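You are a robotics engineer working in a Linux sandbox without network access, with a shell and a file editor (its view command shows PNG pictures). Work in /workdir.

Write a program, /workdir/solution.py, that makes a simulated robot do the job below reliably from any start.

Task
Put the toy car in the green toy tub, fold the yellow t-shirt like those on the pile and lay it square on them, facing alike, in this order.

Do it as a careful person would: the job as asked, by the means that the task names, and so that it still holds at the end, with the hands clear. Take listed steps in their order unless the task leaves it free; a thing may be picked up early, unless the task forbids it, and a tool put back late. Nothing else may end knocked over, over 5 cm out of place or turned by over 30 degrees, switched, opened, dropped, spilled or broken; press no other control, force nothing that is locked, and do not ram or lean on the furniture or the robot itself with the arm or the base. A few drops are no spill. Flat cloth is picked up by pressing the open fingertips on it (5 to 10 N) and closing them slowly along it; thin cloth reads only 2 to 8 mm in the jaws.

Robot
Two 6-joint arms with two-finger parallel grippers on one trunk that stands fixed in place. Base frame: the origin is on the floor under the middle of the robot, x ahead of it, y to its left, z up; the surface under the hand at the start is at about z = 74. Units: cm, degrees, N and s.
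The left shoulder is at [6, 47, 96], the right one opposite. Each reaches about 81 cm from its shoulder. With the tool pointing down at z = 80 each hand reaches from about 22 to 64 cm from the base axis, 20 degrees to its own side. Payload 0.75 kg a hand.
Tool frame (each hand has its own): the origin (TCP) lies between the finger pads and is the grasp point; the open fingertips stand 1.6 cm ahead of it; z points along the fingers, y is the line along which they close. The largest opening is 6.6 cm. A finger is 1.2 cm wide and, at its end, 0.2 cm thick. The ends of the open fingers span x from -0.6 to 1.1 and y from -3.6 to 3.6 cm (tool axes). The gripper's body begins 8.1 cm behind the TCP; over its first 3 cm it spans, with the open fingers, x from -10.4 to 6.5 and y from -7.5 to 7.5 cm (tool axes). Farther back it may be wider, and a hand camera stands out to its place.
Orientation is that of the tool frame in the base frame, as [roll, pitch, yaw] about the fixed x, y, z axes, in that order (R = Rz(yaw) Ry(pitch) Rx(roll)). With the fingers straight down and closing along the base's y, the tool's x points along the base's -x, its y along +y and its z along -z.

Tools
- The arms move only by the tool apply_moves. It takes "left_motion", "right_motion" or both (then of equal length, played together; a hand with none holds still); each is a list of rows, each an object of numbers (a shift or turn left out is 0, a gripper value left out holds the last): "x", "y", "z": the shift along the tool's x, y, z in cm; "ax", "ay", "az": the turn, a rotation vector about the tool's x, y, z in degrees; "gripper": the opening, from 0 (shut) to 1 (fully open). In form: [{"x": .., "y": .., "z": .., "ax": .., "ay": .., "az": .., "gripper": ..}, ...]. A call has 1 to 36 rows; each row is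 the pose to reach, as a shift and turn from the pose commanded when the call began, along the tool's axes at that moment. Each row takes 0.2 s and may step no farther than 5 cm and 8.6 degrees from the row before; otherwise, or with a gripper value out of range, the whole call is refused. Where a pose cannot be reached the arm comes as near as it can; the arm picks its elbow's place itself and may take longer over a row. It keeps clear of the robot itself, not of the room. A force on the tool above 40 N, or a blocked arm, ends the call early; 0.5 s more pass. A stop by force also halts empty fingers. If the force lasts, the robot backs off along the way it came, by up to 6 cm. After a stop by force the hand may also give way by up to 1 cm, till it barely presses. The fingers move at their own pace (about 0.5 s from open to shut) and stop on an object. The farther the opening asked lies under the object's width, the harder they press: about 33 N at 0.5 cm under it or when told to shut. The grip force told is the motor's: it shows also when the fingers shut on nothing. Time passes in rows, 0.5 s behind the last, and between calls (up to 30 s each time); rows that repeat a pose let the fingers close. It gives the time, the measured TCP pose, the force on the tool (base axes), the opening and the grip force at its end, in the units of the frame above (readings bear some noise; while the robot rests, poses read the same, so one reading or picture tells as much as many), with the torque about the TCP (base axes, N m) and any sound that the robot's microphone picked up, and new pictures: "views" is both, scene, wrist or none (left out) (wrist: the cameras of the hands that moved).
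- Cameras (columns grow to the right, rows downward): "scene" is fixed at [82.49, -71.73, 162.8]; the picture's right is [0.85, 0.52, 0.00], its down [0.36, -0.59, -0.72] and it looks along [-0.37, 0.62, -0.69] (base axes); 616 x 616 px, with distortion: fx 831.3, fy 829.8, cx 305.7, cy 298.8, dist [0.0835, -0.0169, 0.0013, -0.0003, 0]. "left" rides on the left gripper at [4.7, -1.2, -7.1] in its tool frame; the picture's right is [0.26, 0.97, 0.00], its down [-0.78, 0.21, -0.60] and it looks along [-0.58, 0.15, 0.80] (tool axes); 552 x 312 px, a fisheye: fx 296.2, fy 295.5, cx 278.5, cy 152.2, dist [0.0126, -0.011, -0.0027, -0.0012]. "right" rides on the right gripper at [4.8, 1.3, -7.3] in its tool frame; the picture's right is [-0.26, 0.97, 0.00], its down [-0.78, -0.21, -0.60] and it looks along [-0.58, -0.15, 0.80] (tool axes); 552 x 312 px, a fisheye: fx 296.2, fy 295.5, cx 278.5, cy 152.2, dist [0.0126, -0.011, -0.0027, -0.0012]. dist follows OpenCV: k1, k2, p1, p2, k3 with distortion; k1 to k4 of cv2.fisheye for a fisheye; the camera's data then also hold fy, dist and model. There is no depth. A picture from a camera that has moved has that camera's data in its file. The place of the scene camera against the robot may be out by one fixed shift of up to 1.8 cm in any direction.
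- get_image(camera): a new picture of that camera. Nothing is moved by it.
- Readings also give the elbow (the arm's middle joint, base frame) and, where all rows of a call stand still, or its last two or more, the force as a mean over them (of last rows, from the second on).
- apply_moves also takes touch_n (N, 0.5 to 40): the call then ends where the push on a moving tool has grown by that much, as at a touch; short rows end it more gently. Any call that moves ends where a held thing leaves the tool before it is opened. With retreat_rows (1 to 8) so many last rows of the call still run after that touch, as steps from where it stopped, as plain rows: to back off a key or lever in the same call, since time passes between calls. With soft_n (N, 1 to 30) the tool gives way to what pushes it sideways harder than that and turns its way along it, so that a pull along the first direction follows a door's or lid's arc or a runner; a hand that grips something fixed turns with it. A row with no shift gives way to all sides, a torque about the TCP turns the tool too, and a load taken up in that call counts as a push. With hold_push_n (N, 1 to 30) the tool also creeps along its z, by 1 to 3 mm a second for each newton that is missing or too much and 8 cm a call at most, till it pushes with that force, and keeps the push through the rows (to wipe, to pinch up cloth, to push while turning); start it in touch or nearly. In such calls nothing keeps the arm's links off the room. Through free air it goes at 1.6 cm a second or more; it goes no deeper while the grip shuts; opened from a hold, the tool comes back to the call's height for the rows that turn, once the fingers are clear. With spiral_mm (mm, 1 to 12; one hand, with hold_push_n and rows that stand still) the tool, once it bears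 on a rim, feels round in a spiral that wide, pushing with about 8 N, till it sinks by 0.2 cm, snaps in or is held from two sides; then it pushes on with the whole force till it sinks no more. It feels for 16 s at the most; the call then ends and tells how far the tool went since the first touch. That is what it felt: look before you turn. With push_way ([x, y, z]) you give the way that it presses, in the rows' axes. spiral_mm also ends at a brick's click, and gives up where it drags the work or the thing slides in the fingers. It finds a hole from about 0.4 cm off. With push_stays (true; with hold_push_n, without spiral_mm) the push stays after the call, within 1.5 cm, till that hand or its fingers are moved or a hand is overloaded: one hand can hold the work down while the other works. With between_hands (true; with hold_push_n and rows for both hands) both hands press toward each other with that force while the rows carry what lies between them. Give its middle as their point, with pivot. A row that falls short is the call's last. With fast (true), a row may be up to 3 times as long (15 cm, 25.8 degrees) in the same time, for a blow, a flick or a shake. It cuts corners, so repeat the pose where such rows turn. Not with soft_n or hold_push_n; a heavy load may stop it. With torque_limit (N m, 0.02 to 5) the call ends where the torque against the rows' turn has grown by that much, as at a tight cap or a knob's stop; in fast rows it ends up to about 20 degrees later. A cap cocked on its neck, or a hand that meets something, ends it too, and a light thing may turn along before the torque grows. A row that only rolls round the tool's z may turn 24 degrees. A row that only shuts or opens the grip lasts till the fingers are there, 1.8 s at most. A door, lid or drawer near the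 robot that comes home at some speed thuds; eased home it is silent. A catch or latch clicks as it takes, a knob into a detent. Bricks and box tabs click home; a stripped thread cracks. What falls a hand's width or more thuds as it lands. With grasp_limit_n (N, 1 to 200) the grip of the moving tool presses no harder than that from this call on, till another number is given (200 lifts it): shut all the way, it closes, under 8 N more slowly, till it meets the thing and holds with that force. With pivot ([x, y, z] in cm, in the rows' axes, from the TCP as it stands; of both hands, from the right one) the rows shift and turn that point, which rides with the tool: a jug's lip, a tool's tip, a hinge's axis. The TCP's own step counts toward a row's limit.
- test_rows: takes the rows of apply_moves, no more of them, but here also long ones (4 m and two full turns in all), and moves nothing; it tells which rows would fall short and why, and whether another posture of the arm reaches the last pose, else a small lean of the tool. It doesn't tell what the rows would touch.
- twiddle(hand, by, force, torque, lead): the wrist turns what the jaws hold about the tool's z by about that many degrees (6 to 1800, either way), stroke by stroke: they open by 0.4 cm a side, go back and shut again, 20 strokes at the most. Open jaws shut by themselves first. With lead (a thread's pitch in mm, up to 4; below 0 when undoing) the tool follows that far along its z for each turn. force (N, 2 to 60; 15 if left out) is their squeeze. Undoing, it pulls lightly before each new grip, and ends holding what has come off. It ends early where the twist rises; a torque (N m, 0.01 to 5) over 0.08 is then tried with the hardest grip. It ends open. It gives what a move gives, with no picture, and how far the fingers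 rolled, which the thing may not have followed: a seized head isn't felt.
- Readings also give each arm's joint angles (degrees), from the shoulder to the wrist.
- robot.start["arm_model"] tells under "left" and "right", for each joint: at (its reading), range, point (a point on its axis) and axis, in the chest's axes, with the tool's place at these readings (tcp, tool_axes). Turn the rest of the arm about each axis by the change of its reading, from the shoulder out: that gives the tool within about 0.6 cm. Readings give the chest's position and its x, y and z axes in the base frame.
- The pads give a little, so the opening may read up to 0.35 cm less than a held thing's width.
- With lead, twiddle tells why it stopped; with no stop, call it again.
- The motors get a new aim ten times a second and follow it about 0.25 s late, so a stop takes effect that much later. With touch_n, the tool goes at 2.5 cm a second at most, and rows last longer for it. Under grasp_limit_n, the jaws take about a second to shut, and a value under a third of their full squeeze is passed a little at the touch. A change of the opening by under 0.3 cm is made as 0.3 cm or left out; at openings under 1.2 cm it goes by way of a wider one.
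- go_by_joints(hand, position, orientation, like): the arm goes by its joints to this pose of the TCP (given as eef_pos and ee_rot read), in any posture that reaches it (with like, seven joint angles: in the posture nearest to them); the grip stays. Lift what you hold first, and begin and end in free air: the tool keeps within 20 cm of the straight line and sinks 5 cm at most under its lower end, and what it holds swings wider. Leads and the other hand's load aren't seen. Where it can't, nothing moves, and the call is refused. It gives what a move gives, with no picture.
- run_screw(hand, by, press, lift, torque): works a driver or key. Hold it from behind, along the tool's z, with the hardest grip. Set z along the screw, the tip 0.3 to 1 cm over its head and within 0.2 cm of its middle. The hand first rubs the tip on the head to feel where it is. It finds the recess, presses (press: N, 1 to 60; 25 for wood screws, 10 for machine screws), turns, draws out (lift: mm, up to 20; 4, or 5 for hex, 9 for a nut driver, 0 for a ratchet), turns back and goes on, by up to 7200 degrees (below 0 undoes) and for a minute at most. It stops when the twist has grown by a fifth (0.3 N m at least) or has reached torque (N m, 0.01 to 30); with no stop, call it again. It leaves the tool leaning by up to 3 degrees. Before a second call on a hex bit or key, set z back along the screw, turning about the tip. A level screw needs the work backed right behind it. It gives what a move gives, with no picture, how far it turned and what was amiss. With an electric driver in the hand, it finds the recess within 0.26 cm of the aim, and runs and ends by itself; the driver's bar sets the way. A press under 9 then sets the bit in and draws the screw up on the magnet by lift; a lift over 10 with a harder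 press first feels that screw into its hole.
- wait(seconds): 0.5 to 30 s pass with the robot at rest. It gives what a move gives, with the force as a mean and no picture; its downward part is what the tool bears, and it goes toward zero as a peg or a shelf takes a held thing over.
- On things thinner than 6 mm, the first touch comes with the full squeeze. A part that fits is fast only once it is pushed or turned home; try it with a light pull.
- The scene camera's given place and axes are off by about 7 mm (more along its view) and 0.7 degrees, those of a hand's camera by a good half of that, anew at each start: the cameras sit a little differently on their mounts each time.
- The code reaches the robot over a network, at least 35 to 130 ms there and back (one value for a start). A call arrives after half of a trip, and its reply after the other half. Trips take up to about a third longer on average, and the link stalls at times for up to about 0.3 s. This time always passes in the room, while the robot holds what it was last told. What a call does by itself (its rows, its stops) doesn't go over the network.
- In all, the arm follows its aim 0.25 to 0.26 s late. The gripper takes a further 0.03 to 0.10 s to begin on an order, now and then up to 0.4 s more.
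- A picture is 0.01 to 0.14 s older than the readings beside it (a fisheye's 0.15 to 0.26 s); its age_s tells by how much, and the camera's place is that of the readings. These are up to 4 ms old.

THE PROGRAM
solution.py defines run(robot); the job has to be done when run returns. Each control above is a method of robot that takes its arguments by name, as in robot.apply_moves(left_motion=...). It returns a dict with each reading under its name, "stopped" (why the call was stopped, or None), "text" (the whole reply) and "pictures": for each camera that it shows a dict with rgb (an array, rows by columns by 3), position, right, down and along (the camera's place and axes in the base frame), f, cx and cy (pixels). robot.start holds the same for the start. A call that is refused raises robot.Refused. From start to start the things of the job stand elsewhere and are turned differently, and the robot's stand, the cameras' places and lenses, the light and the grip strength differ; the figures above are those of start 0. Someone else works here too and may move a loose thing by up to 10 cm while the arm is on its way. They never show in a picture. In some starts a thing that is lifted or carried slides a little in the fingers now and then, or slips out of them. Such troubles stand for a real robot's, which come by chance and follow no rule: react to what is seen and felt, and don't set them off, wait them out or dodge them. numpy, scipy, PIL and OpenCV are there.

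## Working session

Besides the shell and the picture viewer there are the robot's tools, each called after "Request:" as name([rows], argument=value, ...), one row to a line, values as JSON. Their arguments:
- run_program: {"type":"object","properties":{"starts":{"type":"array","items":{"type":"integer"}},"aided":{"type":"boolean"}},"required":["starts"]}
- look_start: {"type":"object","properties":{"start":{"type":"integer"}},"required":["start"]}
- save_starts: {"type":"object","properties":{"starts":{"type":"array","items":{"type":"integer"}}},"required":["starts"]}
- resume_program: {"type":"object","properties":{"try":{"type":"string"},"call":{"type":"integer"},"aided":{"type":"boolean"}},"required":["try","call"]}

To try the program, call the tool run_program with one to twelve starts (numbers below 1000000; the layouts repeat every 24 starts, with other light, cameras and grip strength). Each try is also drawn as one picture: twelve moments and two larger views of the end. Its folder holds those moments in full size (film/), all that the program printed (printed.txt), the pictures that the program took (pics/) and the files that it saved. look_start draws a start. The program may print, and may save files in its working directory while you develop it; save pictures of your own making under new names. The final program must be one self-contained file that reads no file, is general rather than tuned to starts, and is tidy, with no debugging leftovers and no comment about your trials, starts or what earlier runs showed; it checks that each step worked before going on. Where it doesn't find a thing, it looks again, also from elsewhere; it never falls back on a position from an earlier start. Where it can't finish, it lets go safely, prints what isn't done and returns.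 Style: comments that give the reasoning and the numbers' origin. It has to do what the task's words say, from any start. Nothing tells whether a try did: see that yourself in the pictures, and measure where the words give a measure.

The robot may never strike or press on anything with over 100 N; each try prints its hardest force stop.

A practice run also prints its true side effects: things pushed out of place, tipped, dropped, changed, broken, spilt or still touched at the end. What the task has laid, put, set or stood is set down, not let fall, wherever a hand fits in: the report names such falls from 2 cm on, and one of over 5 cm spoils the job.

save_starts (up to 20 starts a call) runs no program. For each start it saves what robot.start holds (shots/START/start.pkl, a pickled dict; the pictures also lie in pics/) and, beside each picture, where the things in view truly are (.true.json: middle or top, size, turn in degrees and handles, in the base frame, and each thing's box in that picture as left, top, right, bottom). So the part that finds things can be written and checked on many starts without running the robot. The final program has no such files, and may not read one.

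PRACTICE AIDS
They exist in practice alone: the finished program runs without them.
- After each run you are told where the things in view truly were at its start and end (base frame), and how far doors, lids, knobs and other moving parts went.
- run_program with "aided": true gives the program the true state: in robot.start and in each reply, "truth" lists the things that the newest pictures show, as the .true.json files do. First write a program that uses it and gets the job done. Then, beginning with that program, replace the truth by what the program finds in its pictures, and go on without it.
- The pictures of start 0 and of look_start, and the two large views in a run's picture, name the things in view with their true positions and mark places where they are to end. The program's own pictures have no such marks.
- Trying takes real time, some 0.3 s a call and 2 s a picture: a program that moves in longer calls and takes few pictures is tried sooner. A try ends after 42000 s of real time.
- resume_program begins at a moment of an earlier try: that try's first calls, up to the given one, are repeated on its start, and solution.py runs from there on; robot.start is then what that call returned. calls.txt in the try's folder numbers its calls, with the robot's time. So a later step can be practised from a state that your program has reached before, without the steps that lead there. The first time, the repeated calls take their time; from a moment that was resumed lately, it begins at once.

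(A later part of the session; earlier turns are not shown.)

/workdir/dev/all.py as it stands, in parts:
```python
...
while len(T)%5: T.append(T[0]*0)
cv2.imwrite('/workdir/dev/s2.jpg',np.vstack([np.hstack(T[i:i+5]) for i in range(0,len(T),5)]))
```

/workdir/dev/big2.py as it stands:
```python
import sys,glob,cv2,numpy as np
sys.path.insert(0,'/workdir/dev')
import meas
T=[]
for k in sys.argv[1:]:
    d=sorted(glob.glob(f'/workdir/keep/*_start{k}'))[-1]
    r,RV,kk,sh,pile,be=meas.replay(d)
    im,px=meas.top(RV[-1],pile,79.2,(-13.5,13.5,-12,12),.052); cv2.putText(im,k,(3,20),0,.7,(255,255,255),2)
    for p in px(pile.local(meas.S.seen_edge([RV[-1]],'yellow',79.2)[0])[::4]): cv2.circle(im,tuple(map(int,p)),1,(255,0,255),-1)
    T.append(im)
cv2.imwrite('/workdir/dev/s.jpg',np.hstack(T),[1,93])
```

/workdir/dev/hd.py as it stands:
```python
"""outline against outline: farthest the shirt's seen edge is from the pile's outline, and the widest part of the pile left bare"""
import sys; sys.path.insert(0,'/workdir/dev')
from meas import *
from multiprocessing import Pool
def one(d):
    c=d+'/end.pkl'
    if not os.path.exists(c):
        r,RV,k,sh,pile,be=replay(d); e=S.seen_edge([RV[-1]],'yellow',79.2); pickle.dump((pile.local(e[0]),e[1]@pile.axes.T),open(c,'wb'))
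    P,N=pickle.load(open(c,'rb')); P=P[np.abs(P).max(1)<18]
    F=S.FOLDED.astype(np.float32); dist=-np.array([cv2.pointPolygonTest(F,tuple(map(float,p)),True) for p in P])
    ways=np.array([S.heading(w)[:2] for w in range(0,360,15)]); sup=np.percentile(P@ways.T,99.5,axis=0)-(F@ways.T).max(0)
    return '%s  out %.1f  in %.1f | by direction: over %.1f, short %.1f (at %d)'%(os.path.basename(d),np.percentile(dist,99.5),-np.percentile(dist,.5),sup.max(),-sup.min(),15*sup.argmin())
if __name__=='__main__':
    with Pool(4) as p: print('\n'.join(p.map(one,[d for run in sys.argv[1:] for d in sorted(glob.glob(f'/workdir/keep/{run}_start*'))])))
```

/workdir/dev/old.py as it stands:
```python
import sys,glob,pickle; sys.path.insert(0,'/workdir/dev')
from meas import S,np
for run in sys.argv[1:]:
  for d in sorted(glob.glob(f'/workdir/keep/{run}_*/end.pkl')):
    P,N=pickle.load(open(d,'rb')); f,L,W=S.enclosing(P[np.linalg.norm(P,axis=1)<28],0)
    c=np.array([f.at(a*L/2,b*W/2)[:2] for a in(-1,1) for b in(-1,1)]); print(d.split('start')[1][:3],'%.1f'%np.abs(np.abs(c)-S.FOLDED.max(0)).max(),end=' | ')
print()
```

View /workdir/dev/s.jpg

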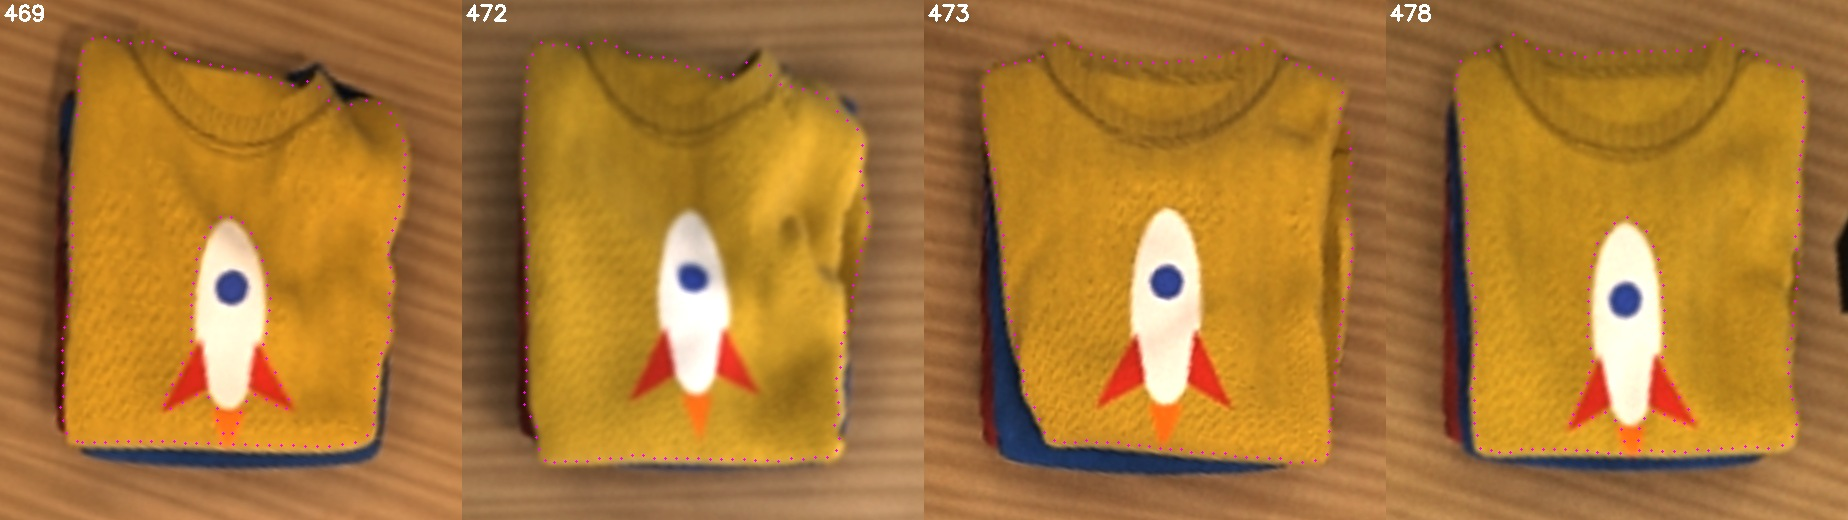

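Request:
run_program(starts=[480,481,482,483,484,485,486,487,488,489,490,491])

```text
start 480: the program ran to its end; ended at 272 s after 153 calls; force stops 0; side effects: none; picture: runs/105_start480/film.png
truly, at the start (base frame, cm): toy car middle [36.4, 4.7, 76.2], turned 9.0 degrees; toy tub top [56.8, 14.3, 74.4], turned -116.0 degrees; yellow t-shirt middle [53.1, -23.9, 74.2], its own corners (two of the hem, then the upper outer ends) [[32.2, -43.3, 74.2], [28.1, -10.2, 74.2], [61.4, 2.5, 74.3], [67.6, -47.6, 74.3]], the middle of its top edge [73.2, -21.5, 74.2], 100% lying open; green toy tub middle [56.8, 14.3, 76.2], turned -116.0 degrees
truly, at the end (base frame, cm): toy car middle [57.1, 14.5, 76.6], turned 64.0 degrees; toy tub top [56.8, 14.3, 74.4], turned -116.0 degrees; yellow t-shirt middle [47.1, -66.6, 79.6], its own corners (two of the hem, then the upper outer ends) [[57.4, -68.6, 78.9], [54.7, -72.3, 79.1], [53.2, -65.3, 79.2], [50.4, -72.0, 80.7]], the middle of its top edge [56.9, -70.9, 78.7], 25% lying open; folded blue t-shirt middle [47.9, -66.8, 77.1], turned -109.0 degrees; folded red t-shirt middle [48.8, -66.6, 75.0], turned -111.0 degrees; green toy tub middle [56.8, 14.3, 76.2], turned -116.0 degrees
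The shirt is folded to 21.4 x 18.4 cm and lies within 1.3 cm of the pile's edges.

start 481: the program ran to its end; ended at 315 s after 161 calls; force stops 0; side effects: none; picture: runs/105_start481/film.png
truly, at the start (base frame, cm): toy car middle [44.7, 14.8, 76.2], turned -85.0 degrees; toy tub top [65.0, 18.7, 74.4], turned -72.0 degrees; yellow t-shirt middle [57.1, -18.2, 74.2], its own corners (two of the hem, then the upper outer ends) [[36.2, -37.6, 74.2], [32.1, -4.5, 74.2], [65.4, 8.2, 74.3], [71.6, -41.8, 74.3]], the middle of its top edge [77.2, -15.7, 74.2], 100% lying open; green toy tub middle [65.0, 18.7, 76.2], turned -72.0 degrees
truly, at the end (base frame, cm): toy car middle [65.0, 19.0, 76.6], turned -72.0 degrees; toy tub top [65.0, 18.7, 74.4], turned -72.0 degrees; yellow t-shirt middle [50.9, -60.5, 79.7], its own corners (two of the hem, then the upper outer ends) [[59.9, -56.4, 79.1], [59.5, -62.6, 79.2], [54.2, -54.7, 79.9], [56.7, -64.7, 80.6]], the middle of its top edge [62.0, -59.5, 78.3], 25% lying open; folded blue t-shirt middle [52.0, -59.9, 77.1], turned -82.0 degrees; folded red t-shirt middle [53.2, -58.8, 75.0], turned -84.0 degrees
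The shirt is folded to 21.8 x 17.5 cm and lies within 0.9 cm of the pile's edges.

start 482: the program ran to its end; ended at 314 s after 165 calls; force stops 0; side effects: none; picture: runs/105_start482/film.png
truly, at the start (base frame, cm): toy car middle [34.1, 5.4, 76.2], turned 75.0 degrees; toy tub top [47.3, 14.6, 74.4], turned -100.0 degrees; yellow t-shirt middle [49.2, -24.7, 74.2], its own corners (two of the hem, then the upper outer ends) [[28.9, -44.7, 74.2], [23.8, -11.8, 74.2], [56.7, 2.0, 74.3], [64.5, -47.9, 74.3]], the middle of its top edge [69.2, -21.6, 74.2], 100% lying open; green toy tub middle [47.3, 14.6, 76.2], turned -100.0 degrees
truly, at the end (base frame, cm): toy car middle [47.5, 14.1, 76.6], turned 81.0 degrees; toy tub top [47.3, 14.6, 74.4], turned -100.0 degrees; yellow t-shirt middle [37.0, -68.4, 79.6], its own corners (two of the hem, then the upper outer ends) [[47.9, -67.6, 78.3], [46.2, -71.8, 78.9], [41.1, -61.9, 79.4], [40.6, -73.9, 80.6]], the middle of its top edge [47.9, -68.7, 79.4], 25% lying open; green toy tub middle [47.3, 14.6, 76.2], turned -100.0 degrees; folded blue t-shirt middle [37.0, -67.7, 77.1], turned -96.0 degrees; folded red t-shirt middle [38.0, -68.0, 75.0], turned -99.0 degrees
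The shirt is folded to 21.8 x 18.4 cm and lies within 1.7 cm of the pile's edges.

start 483: the program ran to its end; ended at 414 s after 203 calls; force stops 0; side effects: none; picture: runs/105_start483/film.png
truly, at the start (base frame, cm): toy car middle [22.9, -3.1, 76.2], turned -28.0 degrees; toy tub top [43.2, 8.4, 74.4], turned -88.0 degrees; yellow t-shirt middle [48.1, -23.9, 74.2], its own corners (two of the hem, then the upper outer ends) [[27.2, -43.3, 74.2], [23.1, -10.2, 74.2], [56.4, 2.5, 74.3], [62.6, -47.6, 74.3]], the middle of its top edge [68.2, -21.5, 74.2], 100% lying open; green toy tub middle [43.2, 8.4, 76.2], turned -88.0 degrees
truly, at the end (base frame, cm): toy car middle [43.4, 8.2, 76.6], turned -89.0 degrees; toy tub top [43.2, 8.4, 74.4], turned -88.0 degrees; yellow t-shirt middle [43.8, -65.8, 79.6], its own corners (two of the hem, then the upper outer ends) [[50.2, -64.1, 79.7], [53.1, -64.5, 78.6], [47.6, -60.3, 79.4], [49.8, -66.8, 80.7]], the middle of its top edge [54.3, -63.1, 78.3], 26% lying open; folded blue t-shirt middle [44.7, -66.3, 77.1], turned -72.0 degrees; folded red t-shirt middle [45.7, -65.2, 75.0], turned -75.0 degrees; green toy tub middle [43.2, 8.4, 76.2], turned -88.0 degrees
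The shirt is folded to 21.8 x 18.7 cm and lies within 1.6 cm of the pile's edges.

start 484: the program ran to its end; ended at 303 s after 158 calls; force stops 0; side effects: none; picture: runs/105_start484/film.png
truly, at the start (base frame, cm): toy car middle [31.1, 11.8, 76.2], turned 154.0 degrees; toy tub top [48.1, 13.2, 74.4], turned -100.0 degrees; yellow t-shirt middle [53.1, -18.9, 74.2], its own corners (two of the hem, then the upper outer ends) [[32.2, -38.3, 74.2], [28.1, -5.2, 74.2], [61.4, 7.5, 74.3], [67.6, -42.6, 74.3]], the middle of its top edge [73.2, -16.5, 74.2], 100% lying open; green toy tub middle [48.1, 13.2, 76.2], turned -100.0 degrees
truly, at the end (base frame, cm): toy car middle [48.0, 13.1, 76.6], turned 80.0 degrees; toy tub top [48.1, 13.2, 74.4], turned -100.0 degrees; yellow t-shirt middle [49.1, -59.5, 79.7], its own corners (two of the hem, then the upper outer ends) [[57.2, -58.8, 78.3], [57.1, -63.3, 78.6], [54.5, -55.8, 79.5], [53.5, -64.5, 81.0]], the middle of its top edge [59.3, -61.4, 78.3], 24% lying open; folded blue t-shirt middle [50.0, -58.9, 77.1], turned -96.0 degrees; folded red t-shirt middle [51.0, -59.2, 75.0], turned -99.0 degrees; green toy tub middle [48.1, 13.2, 76.2], turned -100.0 degrees
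The shirt is folded to 21.2 x 17.3 cm and lies within 1.5 cm of the pile's edges.

start 485: the program ran to its end; ended at 296 s after 167 calls; force stops 0; side effects: none; picture: runs/105_start485/film.png
truly, at the start (base frame, cm): toy car middle [46.3, 12.7, 76.2], turned -65.0 degrees; toy tub top [64.2, 23.7, 74.4], turned -94.0 degrees; yellow t-shirt middle [58.1, -18.9, 74.2], its own corners (two of the hem, then the upper outer ends) [[37.2, -38.3, 74.2], [33.1, -5.2, 74.2], [66.4, 7.5, 74.3], [72.6, -42.6, 74.3]], the middle of its top edge [78.2, -16.5, 74.2], 100% lying open; green toy tub middle [64.2, 23.7, 76.2], turned -94.0 degrees
truly, at the end (base frame, cm): toy car middle [63.7, 24.1, 76.6], turned -81.0 degrees; toy tub top [63.9, 23.8, 74.4], turned -92.0 degrees; yellow t-shirt middle [50.0, -63.3, 79.4], its own corners (two of the hem, then the upper outer ends) [[58.7, -58.5, 78.7], [59.9, -63.1, 78.5], [52.0, -57.4, 79.1], [55.9, -63.5, 80.0]], the middle of its top edge [60.4, -59.7, 78.3], 27% lying open; folded blue t-shirt middle [50.6, -63.3, 77.1], turned -72.0 degrees; folded red t-shirt middle [51.5, -62.2, 75.0], turned -75.0 degrees; green toy tub middle [63.9, 23.8, 76.2], turned -92.0 degrees
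The shirt is folded to 22.1 x 19.2 cm and lies within 1.8 cm of the pile's edges.

start 486: the program ran to its end; ended at 350 s after 184 calls; force stops 0; side effects: toy car was let fall 2 cm into its place; picture: runs/105_start486/film.png
truly, at the start (base frame, cm): toy car middle [37.2, 13.2, 76.2], turned 60.0 degrees; toy tub top [49.0, -1.8, 74.4], turned -93.0 degrees; yellow t-shirt middle [58.8, -28.1, 74.2], its own corners (two of the hem, then the upper outer ends) [[37.8, -47.4, 74.2], [33.8, -14.4, 74.2], [67.2, -1.7, 74.3], [73.2, -51.8, 74.3]], the middle of its top edge [78.9, -25.7, 74.2], 100% lying open; green toy tub middle [49.0, -1.8, 76.2], turned -93.0 degrees
truly, at the end (base frame, cm): toy car middle [48.9, -1.8, 76.6], turned 78.0 degrees; toy tub top [49.0, -1.8, 74.4], turned -93.0 degrees; yellow t-shirt middle [50.8, -73.3, 79.5], its own corners (two of the hem, then the upper outer ends) [[59.3, -69.3, 79.6], [59.9, -72.1, 79.4], [54.7, -68.1, 79.4], [56.6, -74.5, 80.0]], the middle of its top edge [61.7, -71.9, 78.5], 26% lying open
The shirt is folded to 21.8 x 18.4 cm and lies within 1.8 cm of the pile's edges.

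start 487: the program ran to its end; ended at 315 s after 165 calls; force stops 0; side effects: none; picture: runs/105_start487/film.png
truly, at the start (base frame, cm): toy car middle [36.6, 20.1, 76.2], turned 141.0 degrees; toy tub top [49.7, 20.3, 74.4], turned -97.0 degrees; yellow t-shirt middle [58.1, -18.9, 74.2], its own corners (two of the hem, then the upper outer ends) [[37.2, -38.3, 74.2], [33.1, -5.2, 74.2], [66.4, 7.5, 74.3], [72.6, -42.6, 74.3]], the middle of its top edge [78.2, -16.5, 74.2], 100% lying open; green toy tub middle [49.7, 20.3, 76.2], turned -97.0 degrees
truly, at the end (base frame, cm): toy car middle [49.5, 19.9, 76.6], turned -96.0 degrees; toy tub top [49.7, 20.3, 74.4], turned -97.0 degrees; yellow t-shirt middle [56.8, -56.3, 79.5], its own corners (two of the hem, then the upper outer ends) [[67.3, -52.7, 78.6], [59.2, -59.2, 79.2], [59.3, -50.5, 79.1], [63.2, -57.5, 79.1]], the middle of its top edge [68.1, -54.9, 78.6], 26% lying open; green toy tub middle [49.7, 20.3, 76.2], turned -97.0 degrees; folded blue t-shirt middle [58.2, -56.0, 77.1], turned -85.0 degrees; folded red t-shirt middle [59.5, -55.3, 75.0], turned -88.0 degrees
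The shirt is folded to 21.9 x 19.0 cm and lies within 0.9 cm of the pile's edges.

start 488: the program ran to its end; ended at 308 s after 164 calls; force stops 0; side effects: none; picture: runs/105_start488/film.png
truly, at the start (base frame, cm): toy car middle [29.4, 6.4, 76.2], turned -46.0 degrees; toy tub top [48.9, 13.0, 74.4], turned -103.0 degrees; yellow t-shirt middle [48.1, -23.9, 74.2], its own corners (two of the hem, then the upper outer ends) [[27.2, -43.3, 74.2], [23.1, -10.2, 74.2], [56.4, 2.5, 74.3], [62.6, -47.6, 74.3]], the middle of its top edge [68.2, -21.5, 74.2], 100% lying open; green toy tub middle [48.9, 13.0, 76.2], turned -103.0 degrees; folded blue t-shirt middle [37.1, -62.3, 77.1], turned -90.0 degrees; folded red t-shirt middle [38.1, -62.0, 75.0], turned -92.0 degrees
truly, at the end (base frame, cm): toy car middle [48.9, 12.3, 76.6], turned 78.0 degrees; toy tub top [48.9, 13.0, 74.4], turned -103.0 degrees; yellow t-shirt middle [36.9, -62.6, 79.6], its own corners (two of the hem, then the upper outer ends) [[46.8, -60.5, 78.8], [45.8, -63.7, 78.7], [42.4, -59.1, 79.3], [40.9, -67.6, 80.4]], the middle of its top edge [47.7, -62.3, 78.4], 25% lying open; folded blue t-shirt middle [37.1, -62.3, 77.1], turned -90.0 degrees; folded red t-shirt middle [38.1, -62.0, 75.0], turned -92.0 degrees; green toy tub middle [48.9, 13.0, 76.2], turned -103.0 degrees
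The shirt is folded to 21.4 x 17.6 cm and lies within 1.5 cm of the pile's edges.

start 489: the program ran to its end; ended at 311 s after 163 calls; force stops 0; side effects: none; picture: runs/105_start489/film.png
truly, at the start (base frame, cm): toy car middle [38.5, 17.3, 76.2], turned -74.0 degrees; toy tub top [56.8, 15.8, 74.4], turned -86.0 degrees; yellow t-shirt middle [50.2, -24.7, 74.2], its own corners (two of the hem, then the upper outer ends) [[29.1, -43.9, 74.2], [25.3, -10.8, 74.2], [58.8, 1.6, 74.3], [64.4, -48.5, 74.3]], the middle of its top edge [70.4, -22.5, 74.2], 100% lying open; green toy tub middle [56.8, 15.8, 76.2], turned -86.0 degrees; folded blue t-shirt middle [43.1, -59.9, 77.1], turned -103.0 degrees; folded red t-shirt middle [44.0, -60.0, 75.0], turned -105.0 degrees
truly, at the end (base frame, cm): toy car middle [56.9, 15.5, 76.6], turned -85.0 degrees; toy tub top [56.8, 15.8, 74.4], turned -86.0 degrees; yellow t-shirt middle [41.6, -60.2, 79.6], its own corners (two of the hem, then the upper outer ends) [[49.8, -60.6, 78.7], [49.2, -61.2, 79.1], [46.3, -55.1, 79.7], [47.0, -64.6, 80.1]], the middle of its top edge [52.7, -62.8, 78.6], 25% lying open; folded blue t-shirt middle [43.1, -59.9, 77.1], turned -103.0 degrees; folded red t-shirt middle [44.0, -60.0, 75.0], turned -105.0 degrees; green toy tub middle [56.8, 15.8, 76.2], turned -86.0 degrees
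The shirt is folded to 22.7 x 17.9 cm and lies within 1.5 cm of the pile's edges.

start 490: the program ran to its end; ended at 300 s after 163 calls; force stops 0; side effects: none; picture: runs/105_start490/film.png
truly, at the start (base frame, cm): toy car middle [38.5, 15.1, 76.2], turned -146.0 degrees; toy tub top [54.1, 12.3, 74.4], turned -96.0 degrees; yellow t-shirt middle [59.9, -24.9, 74.2], its own corners (two of the hem, then the upper outer ends) [[38.7, -44.0, 74.2], [35.1, -10.9, 74.2], [68.6, 1.4, 74.3], [74.1, -48.7, 74.3]], the middle of its top edge [80.1, -22.7, 74.2], 100% lying open; green toy tub middle [54.1, 12.3, 76.2], turned -96.0 degrees
truly, at the end (base frame, cm): toy car middle [53.3, 12.5, 76.6], turned -96.0 degrees; toy tub top [54.1, 12.3, 74.4], turned -96.0 degrees; yellow t-shirt middle [46.0, -67.5, 79.6], its own corners (two of the hem, then the upper outer ends) [[54.6, -66.6, 78.3], [53.9, -72.3, 78.3], [50.4, -64.4, 79.1], [51.4, -70.3, 80.3]], the middle of its top edge [57.2, -67.6, 79.0], 26% lying open; folded blue t-shirt middle [46.8, -67.0, 77.1], turned -95.0 degrees; folded red t-shirt middle [47.7, -67.2, 75.0], turned -98.0 degrees; green toy tub middle [54.1, 12.3, 76.2], turned -96.0 degrees
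The shirt is folded to 21.7 x 19.1 cm and lies within 1.6 cm of the pile's edges.

start 491: the program ran to its end; ended at 288 s after 155 calls; force stops 0; side effects: none; picture: runs/105_start491/film.png
truly, at the start (base frame, cm): toy car middle [41.1, -6.3, 76.2], turned 83.0 degrees; toy tub top [55.3, 9.3, 74.4], turned -56.0 degrees; yellow t-shirt middle [47.3, -30.1, 74.2], its own corners (two of the hem, then the upper outer ends) [[26.1, -49.2, 74.2], [22.5, -16.0, 74.2], [56.1, -3.8, 74.3], [61.4, -54.0, 74.3]], the middle of its top edge [67.5, -28.0, 74.2], 100% lying open; green toy tub middle [55.3, 9.3, 76.2], turned -56.0 degrees
truly, at the end (base frame, cm): toy car middle [55.3, 9.2, 76.6], turned 125.0 degrees; toy tub top [55.3, 9.3, 74.4], turned -56.0 degrees; yellow t-shirt middle [48.6, -73.9, 79.6], its own corners (two of the hem, then the upper outer ends) [[56.3, -66.9, 79.0], [57.2, -71.4, 79.1], [50.1, -67.0, 79.3], [54.5, -76.1, 79.7]], the middle of its top edge [58.6, -69.5, 79.0], 26% lying open; green toy tub middle [55.3, 9.3, 76.2], turned -56.0 degrees
The shirt is folded to 21.2 x 18.7 cm and lies within 2.1 cm of the pile's edges.
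```

```bash
cd /workdir; for d in runs/105_*; do cp -r $d/pics keep/$(basename $d); done; export OMP_NUM_THREADS=1; python3 dev/hd.py 105; python3 dev/old.py 105; python3 dev/meas.py 105 | cut -c1-170; sed -n 15,62p runs/105_start486/calls.txt | tr '\n' ';'; python3 - <<'E'
import cv2,glob,numpy as np,os
F=[f for f in sorted(glob.glob('/workdir/keep/105_start486/*.png')) if ('left' in f or 'scene' in f) and 16<=int(os.path.basename(f)[:3])<90][:16]
T=[]
for f in F:
    im=cv2.imread(f); s=min(440/im.shape[1],300/im.shape[0]); im=cv2.resize(im,None,fx=s,fy=s); c=np.zeros((300,440,3),np.uint8); c[:im.shape[0],:im.shape[1]]=im
    cv2.putText(c,os.path.basename(f),(3,18),0,.6,(255,255,255),2); T.append(c)
while len(T)%4: T.append(T[0]*0)
cv2.imwrite('/workdir/dev/s2.jpg',np.vstack([np.hstack(T[i:i+4]) for i in range(0,len(T),4)]),[1,88])
E
cmp solution.py dev/final_104.py && echo same
```

```text
105_start480  out 1.5  in 8.3 | by direction: over 1.3, short 0.3 (at 180)
105_start481  out 0.8  in 1.1 | by direction: over 0.7, short 0.9 (at 75)
105_start482  out 1.8  in 7.9 | by direction: over 1.7, short 1.7 (at 135)
105_start483  out 1.8  in 8.1 | by direction: over 1.6, short 1.5 (at 255)
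105_start484  out 1.2  in 8.2 | by direction: over 1.1, short 1.5 (at 75)
105_start485  out 1.8  in 1.2 | by direction: over 1.8, short 1.3 (at 210)
105_start486  out 1.9  in 1.5 | by direction: over 1.8, short 1.1 (at 105)
105_start487  out 1.0  in 1.1 | by direction: over 0.9, short 0.8 (at 225)
105_start488  out 1.8  in 7.8 | by direction: over 1.5, short 0.8 (at 150)
105_start489  out 1.5  in 1.3 | by direction: over 1.5, short 1.2 (at 105)
105_start490  out 1.7  in 7.9 | by direction: over 1.6, short 0.7 (at 165)
105_start491  out 2.1  in 7.9 | by direction: over 2.1, short 1.5 (at 165)
480 1.0 | 481 1.2 | 482 1.8 | 483 1.2 | 484 2.2 | 485 0.9 | 486 1.6 | 487 1.4 | 488 1.5 | 489 1.2 | 490 1.9 | 491 2.5 | 
480 box 21.4 x 18.4 turn -3.0 mid [ 0.4 -0.2] a -10.6 11.4 left [8.8 8.6 8.6 8.6 8.5] right [8.2 8.4 8.8 9.6 9.7] looks 4
481 box 21.8 x 17.5 turn -2.5 mid [ 0.  -0.6] a -11.1 11.2 left [8.4 8.  8.  8.  7.8] right [8.6 8.6 9.2 9.4 9.2] looks 4
482 box 21.8 x 18.4 turn -2.0 mid [ 1.4 -0.9] a -9.8 12.6 left [6.8 7.5 7.8 nan 8.1] right [9.  9.  9.7 9.9 9.2] looks 5
483 box 21.8 x 18.7 turn -3.5 mid [0.4 0.2] a -10.7 11.8 left [9.6 9.5 9.4 9.3 9. ] right [6.8 7.7 8.5 9.4 9.4] looks 5
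484 box 21.2 x 17.3 turn -5.0 mid [ 0.3 -0.9] a -10.9 11.5 left [7.9 7.6 7.4 7.2 7. ] right [ 8.6  8.7  9.2 10.   9.7] looks 4
485 box 22.1 x 19.2 turn -1.0 mid [0.5 0. ] a -10.5 11.7 left [9.1 9.3 9.5 9.5 9.5] right [7.6 8.  8.7 9.5 9.7] looks 4
486 box 21.8 x 18.4 turn 0.5 mid [ 0.1 -1.2] a -10.9 11.1 left [7.2 7.3 7.5 7.9 8. ] right [10.1 10.  10.1 10.4 10.1] looks 4
487 box 21.9 x 19.0 turn 2.5 mid [-0.  -0.4] a -11.0 10.8 left [8.6 8.6 8.9 9.3 9.4] right [8.7 9.3 9.8 9.7 9.3] looks 5
488 box 21.4 x 17.6 turn -3.5 mid [ 0.8 -0. ] a -10.3 11.9 left [8.  8.  8.1 8.2 8.3] right [8.  8.4 8.5 8.8 9.1] looks 5
489 box 22.7 x 17.9 turn 3.0 mid [ 0.2 -0.5] a -11.5 11.5 left [7.2 7.3 8.2 8.6 8.7] right [9.6 9.1 9.1 9.2 8.3] looks 4
490 box 21.7 x 19.1 turn -1.5 mid [ 0.3 -1. ] a -10.8 11.4 left [8.3 8.3 8.2 8.3 8.3] right [ 9.1  9.4 10.1 10.6  9.8] looks 4
491 box 21.2 x 18.7 turn -8.0 mid [ 0.9 -0.5] a -10.5 12.0 left [8.4 8.3 8.  8.  7.9] right [ 2.1 -2.1 -1.2 -0.1 10.9] looks 4
15 22.5 s apply_moves;16 22.6 s get_image;17 25.1 s apply_moves;18 25.2 s get_image;19 29.9 s apply_moves;20 30.0 s get_image;21 33.0 s apply_moves;22 34.0 s apply_moves;23 35.6 s apply_moves;24 37.0 s apply_moves;25 38.6 s apply_moves;26 38.7 s get_image;27 43.5 s apply_moves;28 43.6 s get_image;29 46.3 s apply_moves;30 46.4 s get_image;31 47.7 s apply_moves;32 47.8 s get_image;33 52.6 s apply_moves;34 52.8 s get_image;35 55.8 s apply_moves;36 57.0 s apply_moves;37 58.8 s apply_moves;38 60.4 s apply_moves;39 62.6 s apply_moves;40 62.7 s get_image;41 65.2 s apply_moves;42 67.0 s apply_moves;43 68.5 s apply_moves;44 69.8 s apply_moves;45 71.2 s apply_moves;46 72.7 s apply_moves;47 73.7 s apply_moves;48 75.1 s apply_moves;49 76.4 s apply_moves;50 77.8 s apply_moves;51 79.1 s apply_moves;52 80.4 s apply_moves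;53 81.8 s apply_moves;54 83.2 s apply_moves;55 83.4 s get_image;56 88.6 s apply_moves;57 88.7 s get_image;58 90.3 s apply_moves;59 90.4 s get_image;60 93.6 s apply_moves;61 93.7 s get_image;62 93.8 s get_image;same
```

View /workdir/dev/s.jpg

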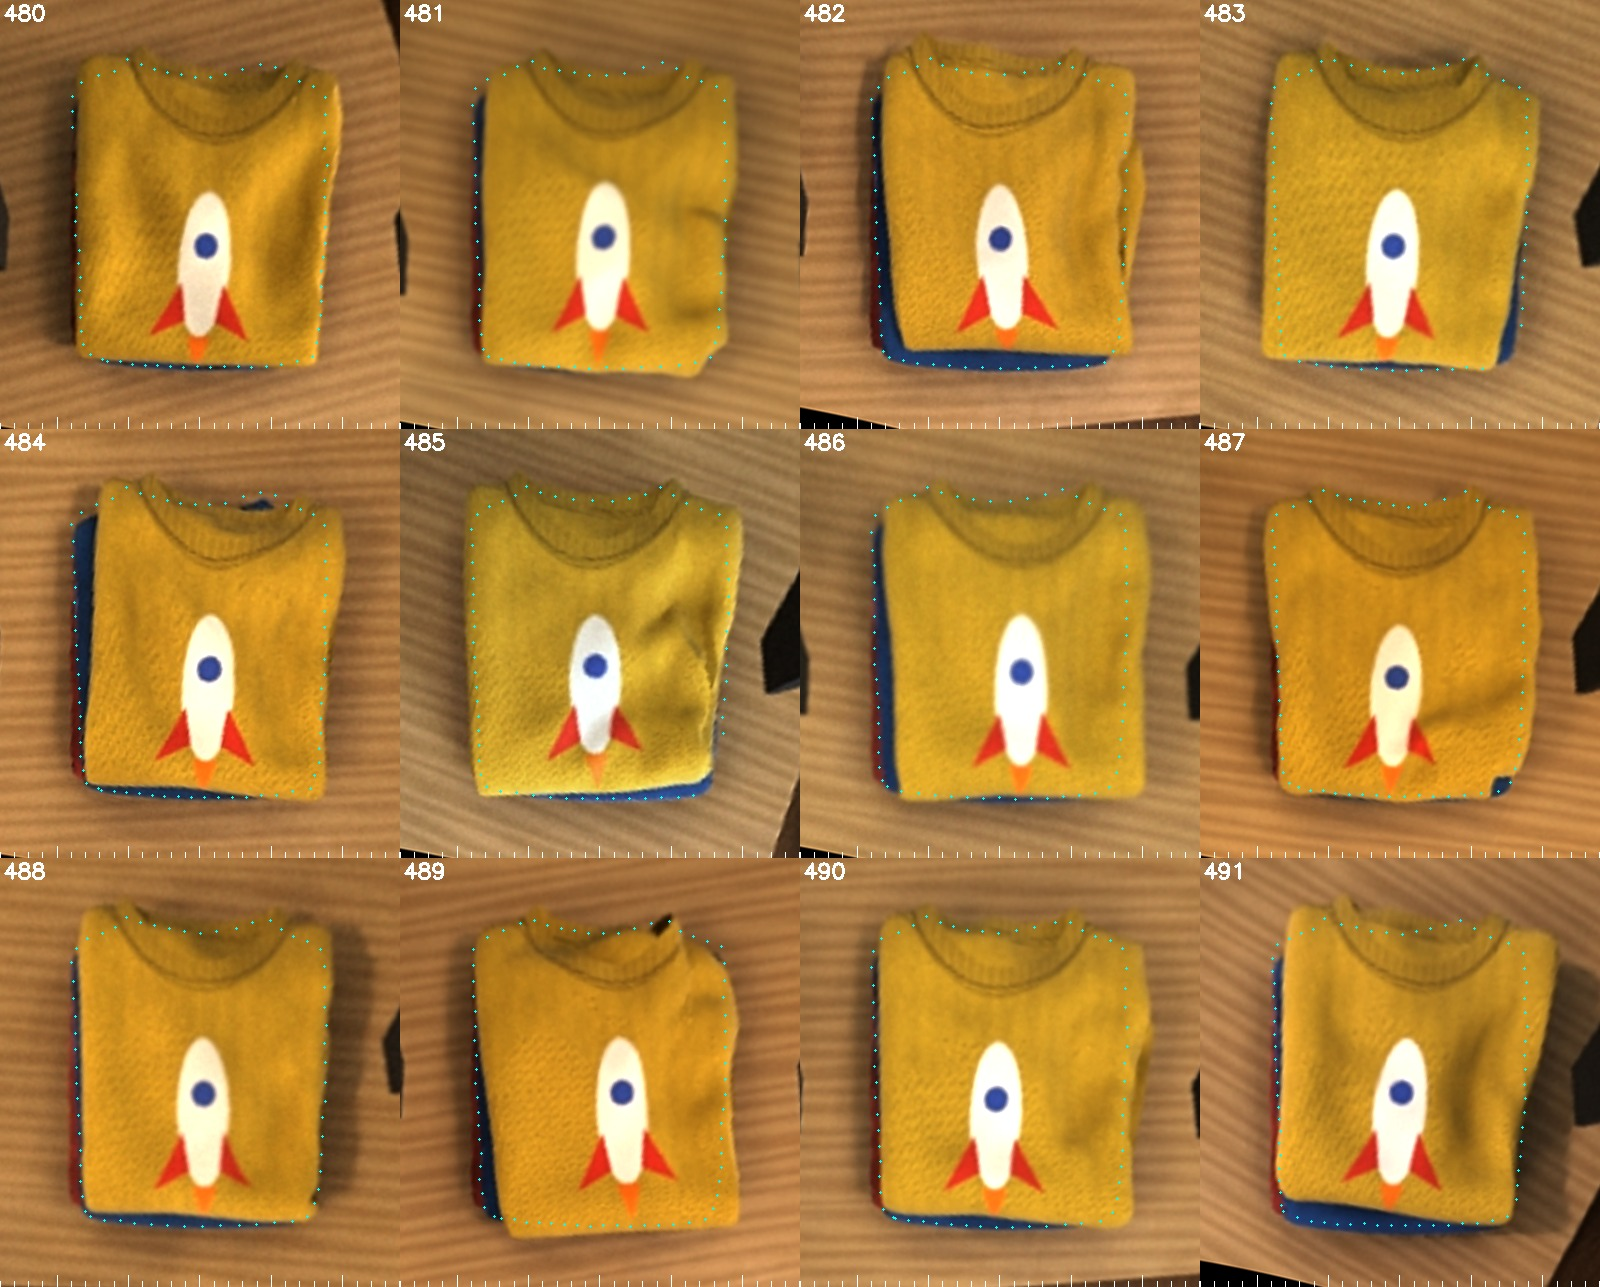

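View /workdir/dev/s2.jpg

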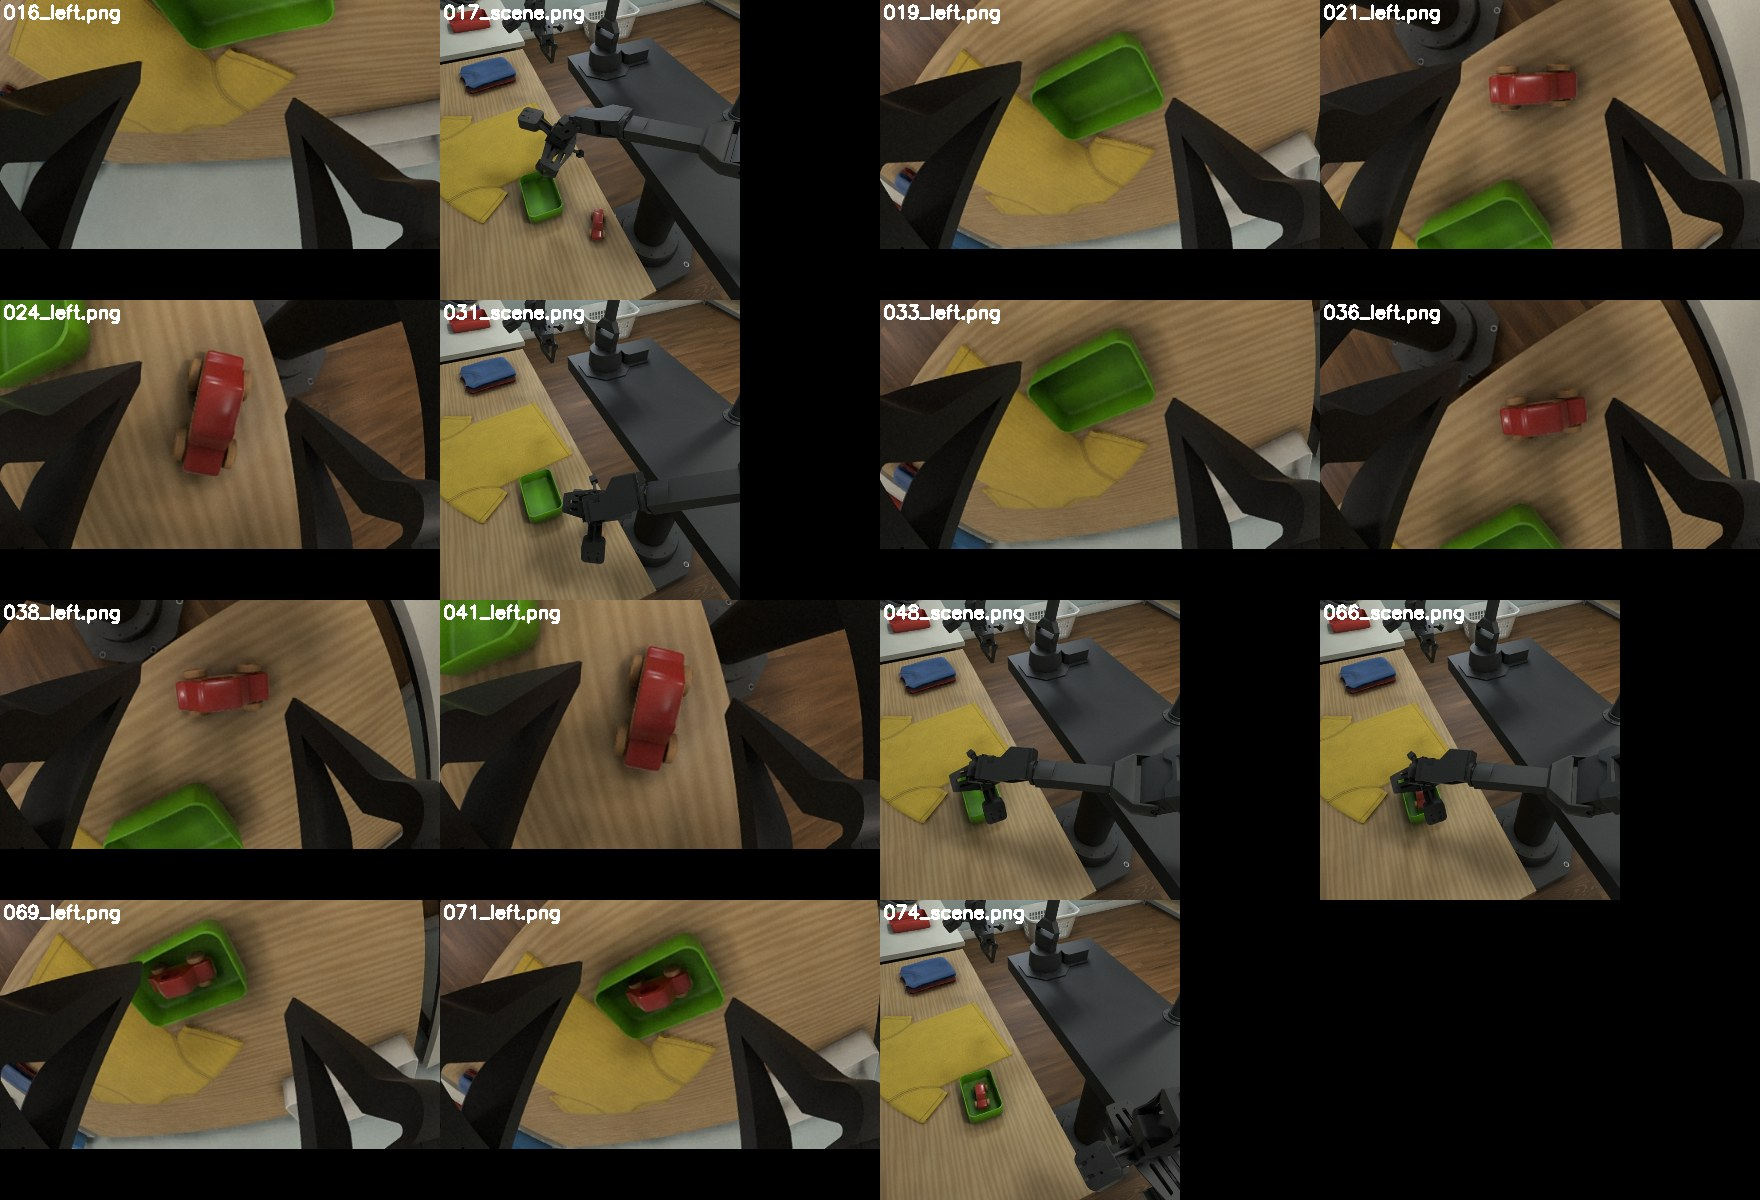

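```bash
cd /workdir; export OMP_NUM_THREADS=1; sed 's/%.1f/%.2f/' dev/old.py > /tmp/old2.py; python3 /tmp/old2.py 105; python3 dev/big2.py 482 485 489 491; cmp solution.py runs/105_start491/solution.py && echo "solution.py is the tried file"; grep -n -E "open\(|imwrite|truth|pickle" solution.py
```

```text
480 1.04 | 481 1.23 | 482 1.77 | 483 1.22 | 484 2.20 | 485 0.88 | 486 1.58 | 487 1.40 | 488 1.51 | 489 1.20 | 490 1.86 | 491 2.53 | 
solution.py is the tried file
```

View /workdir/dev/s.jpg

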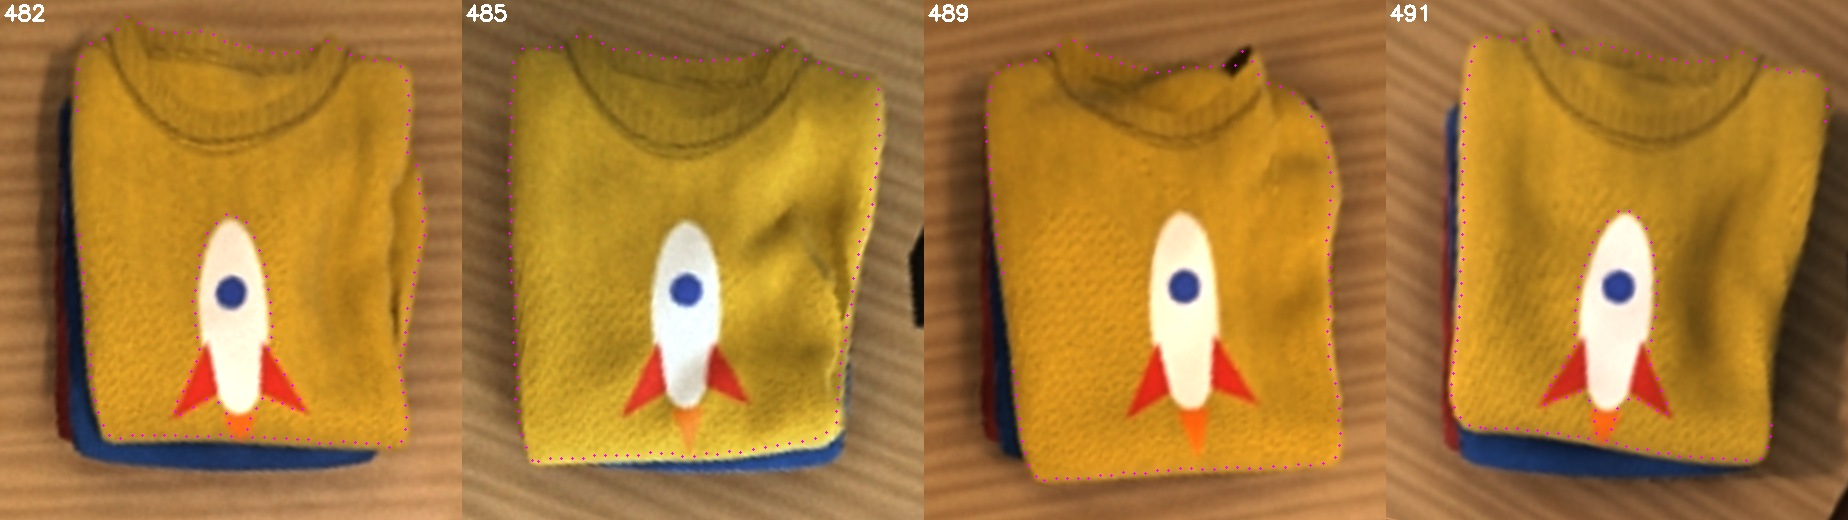

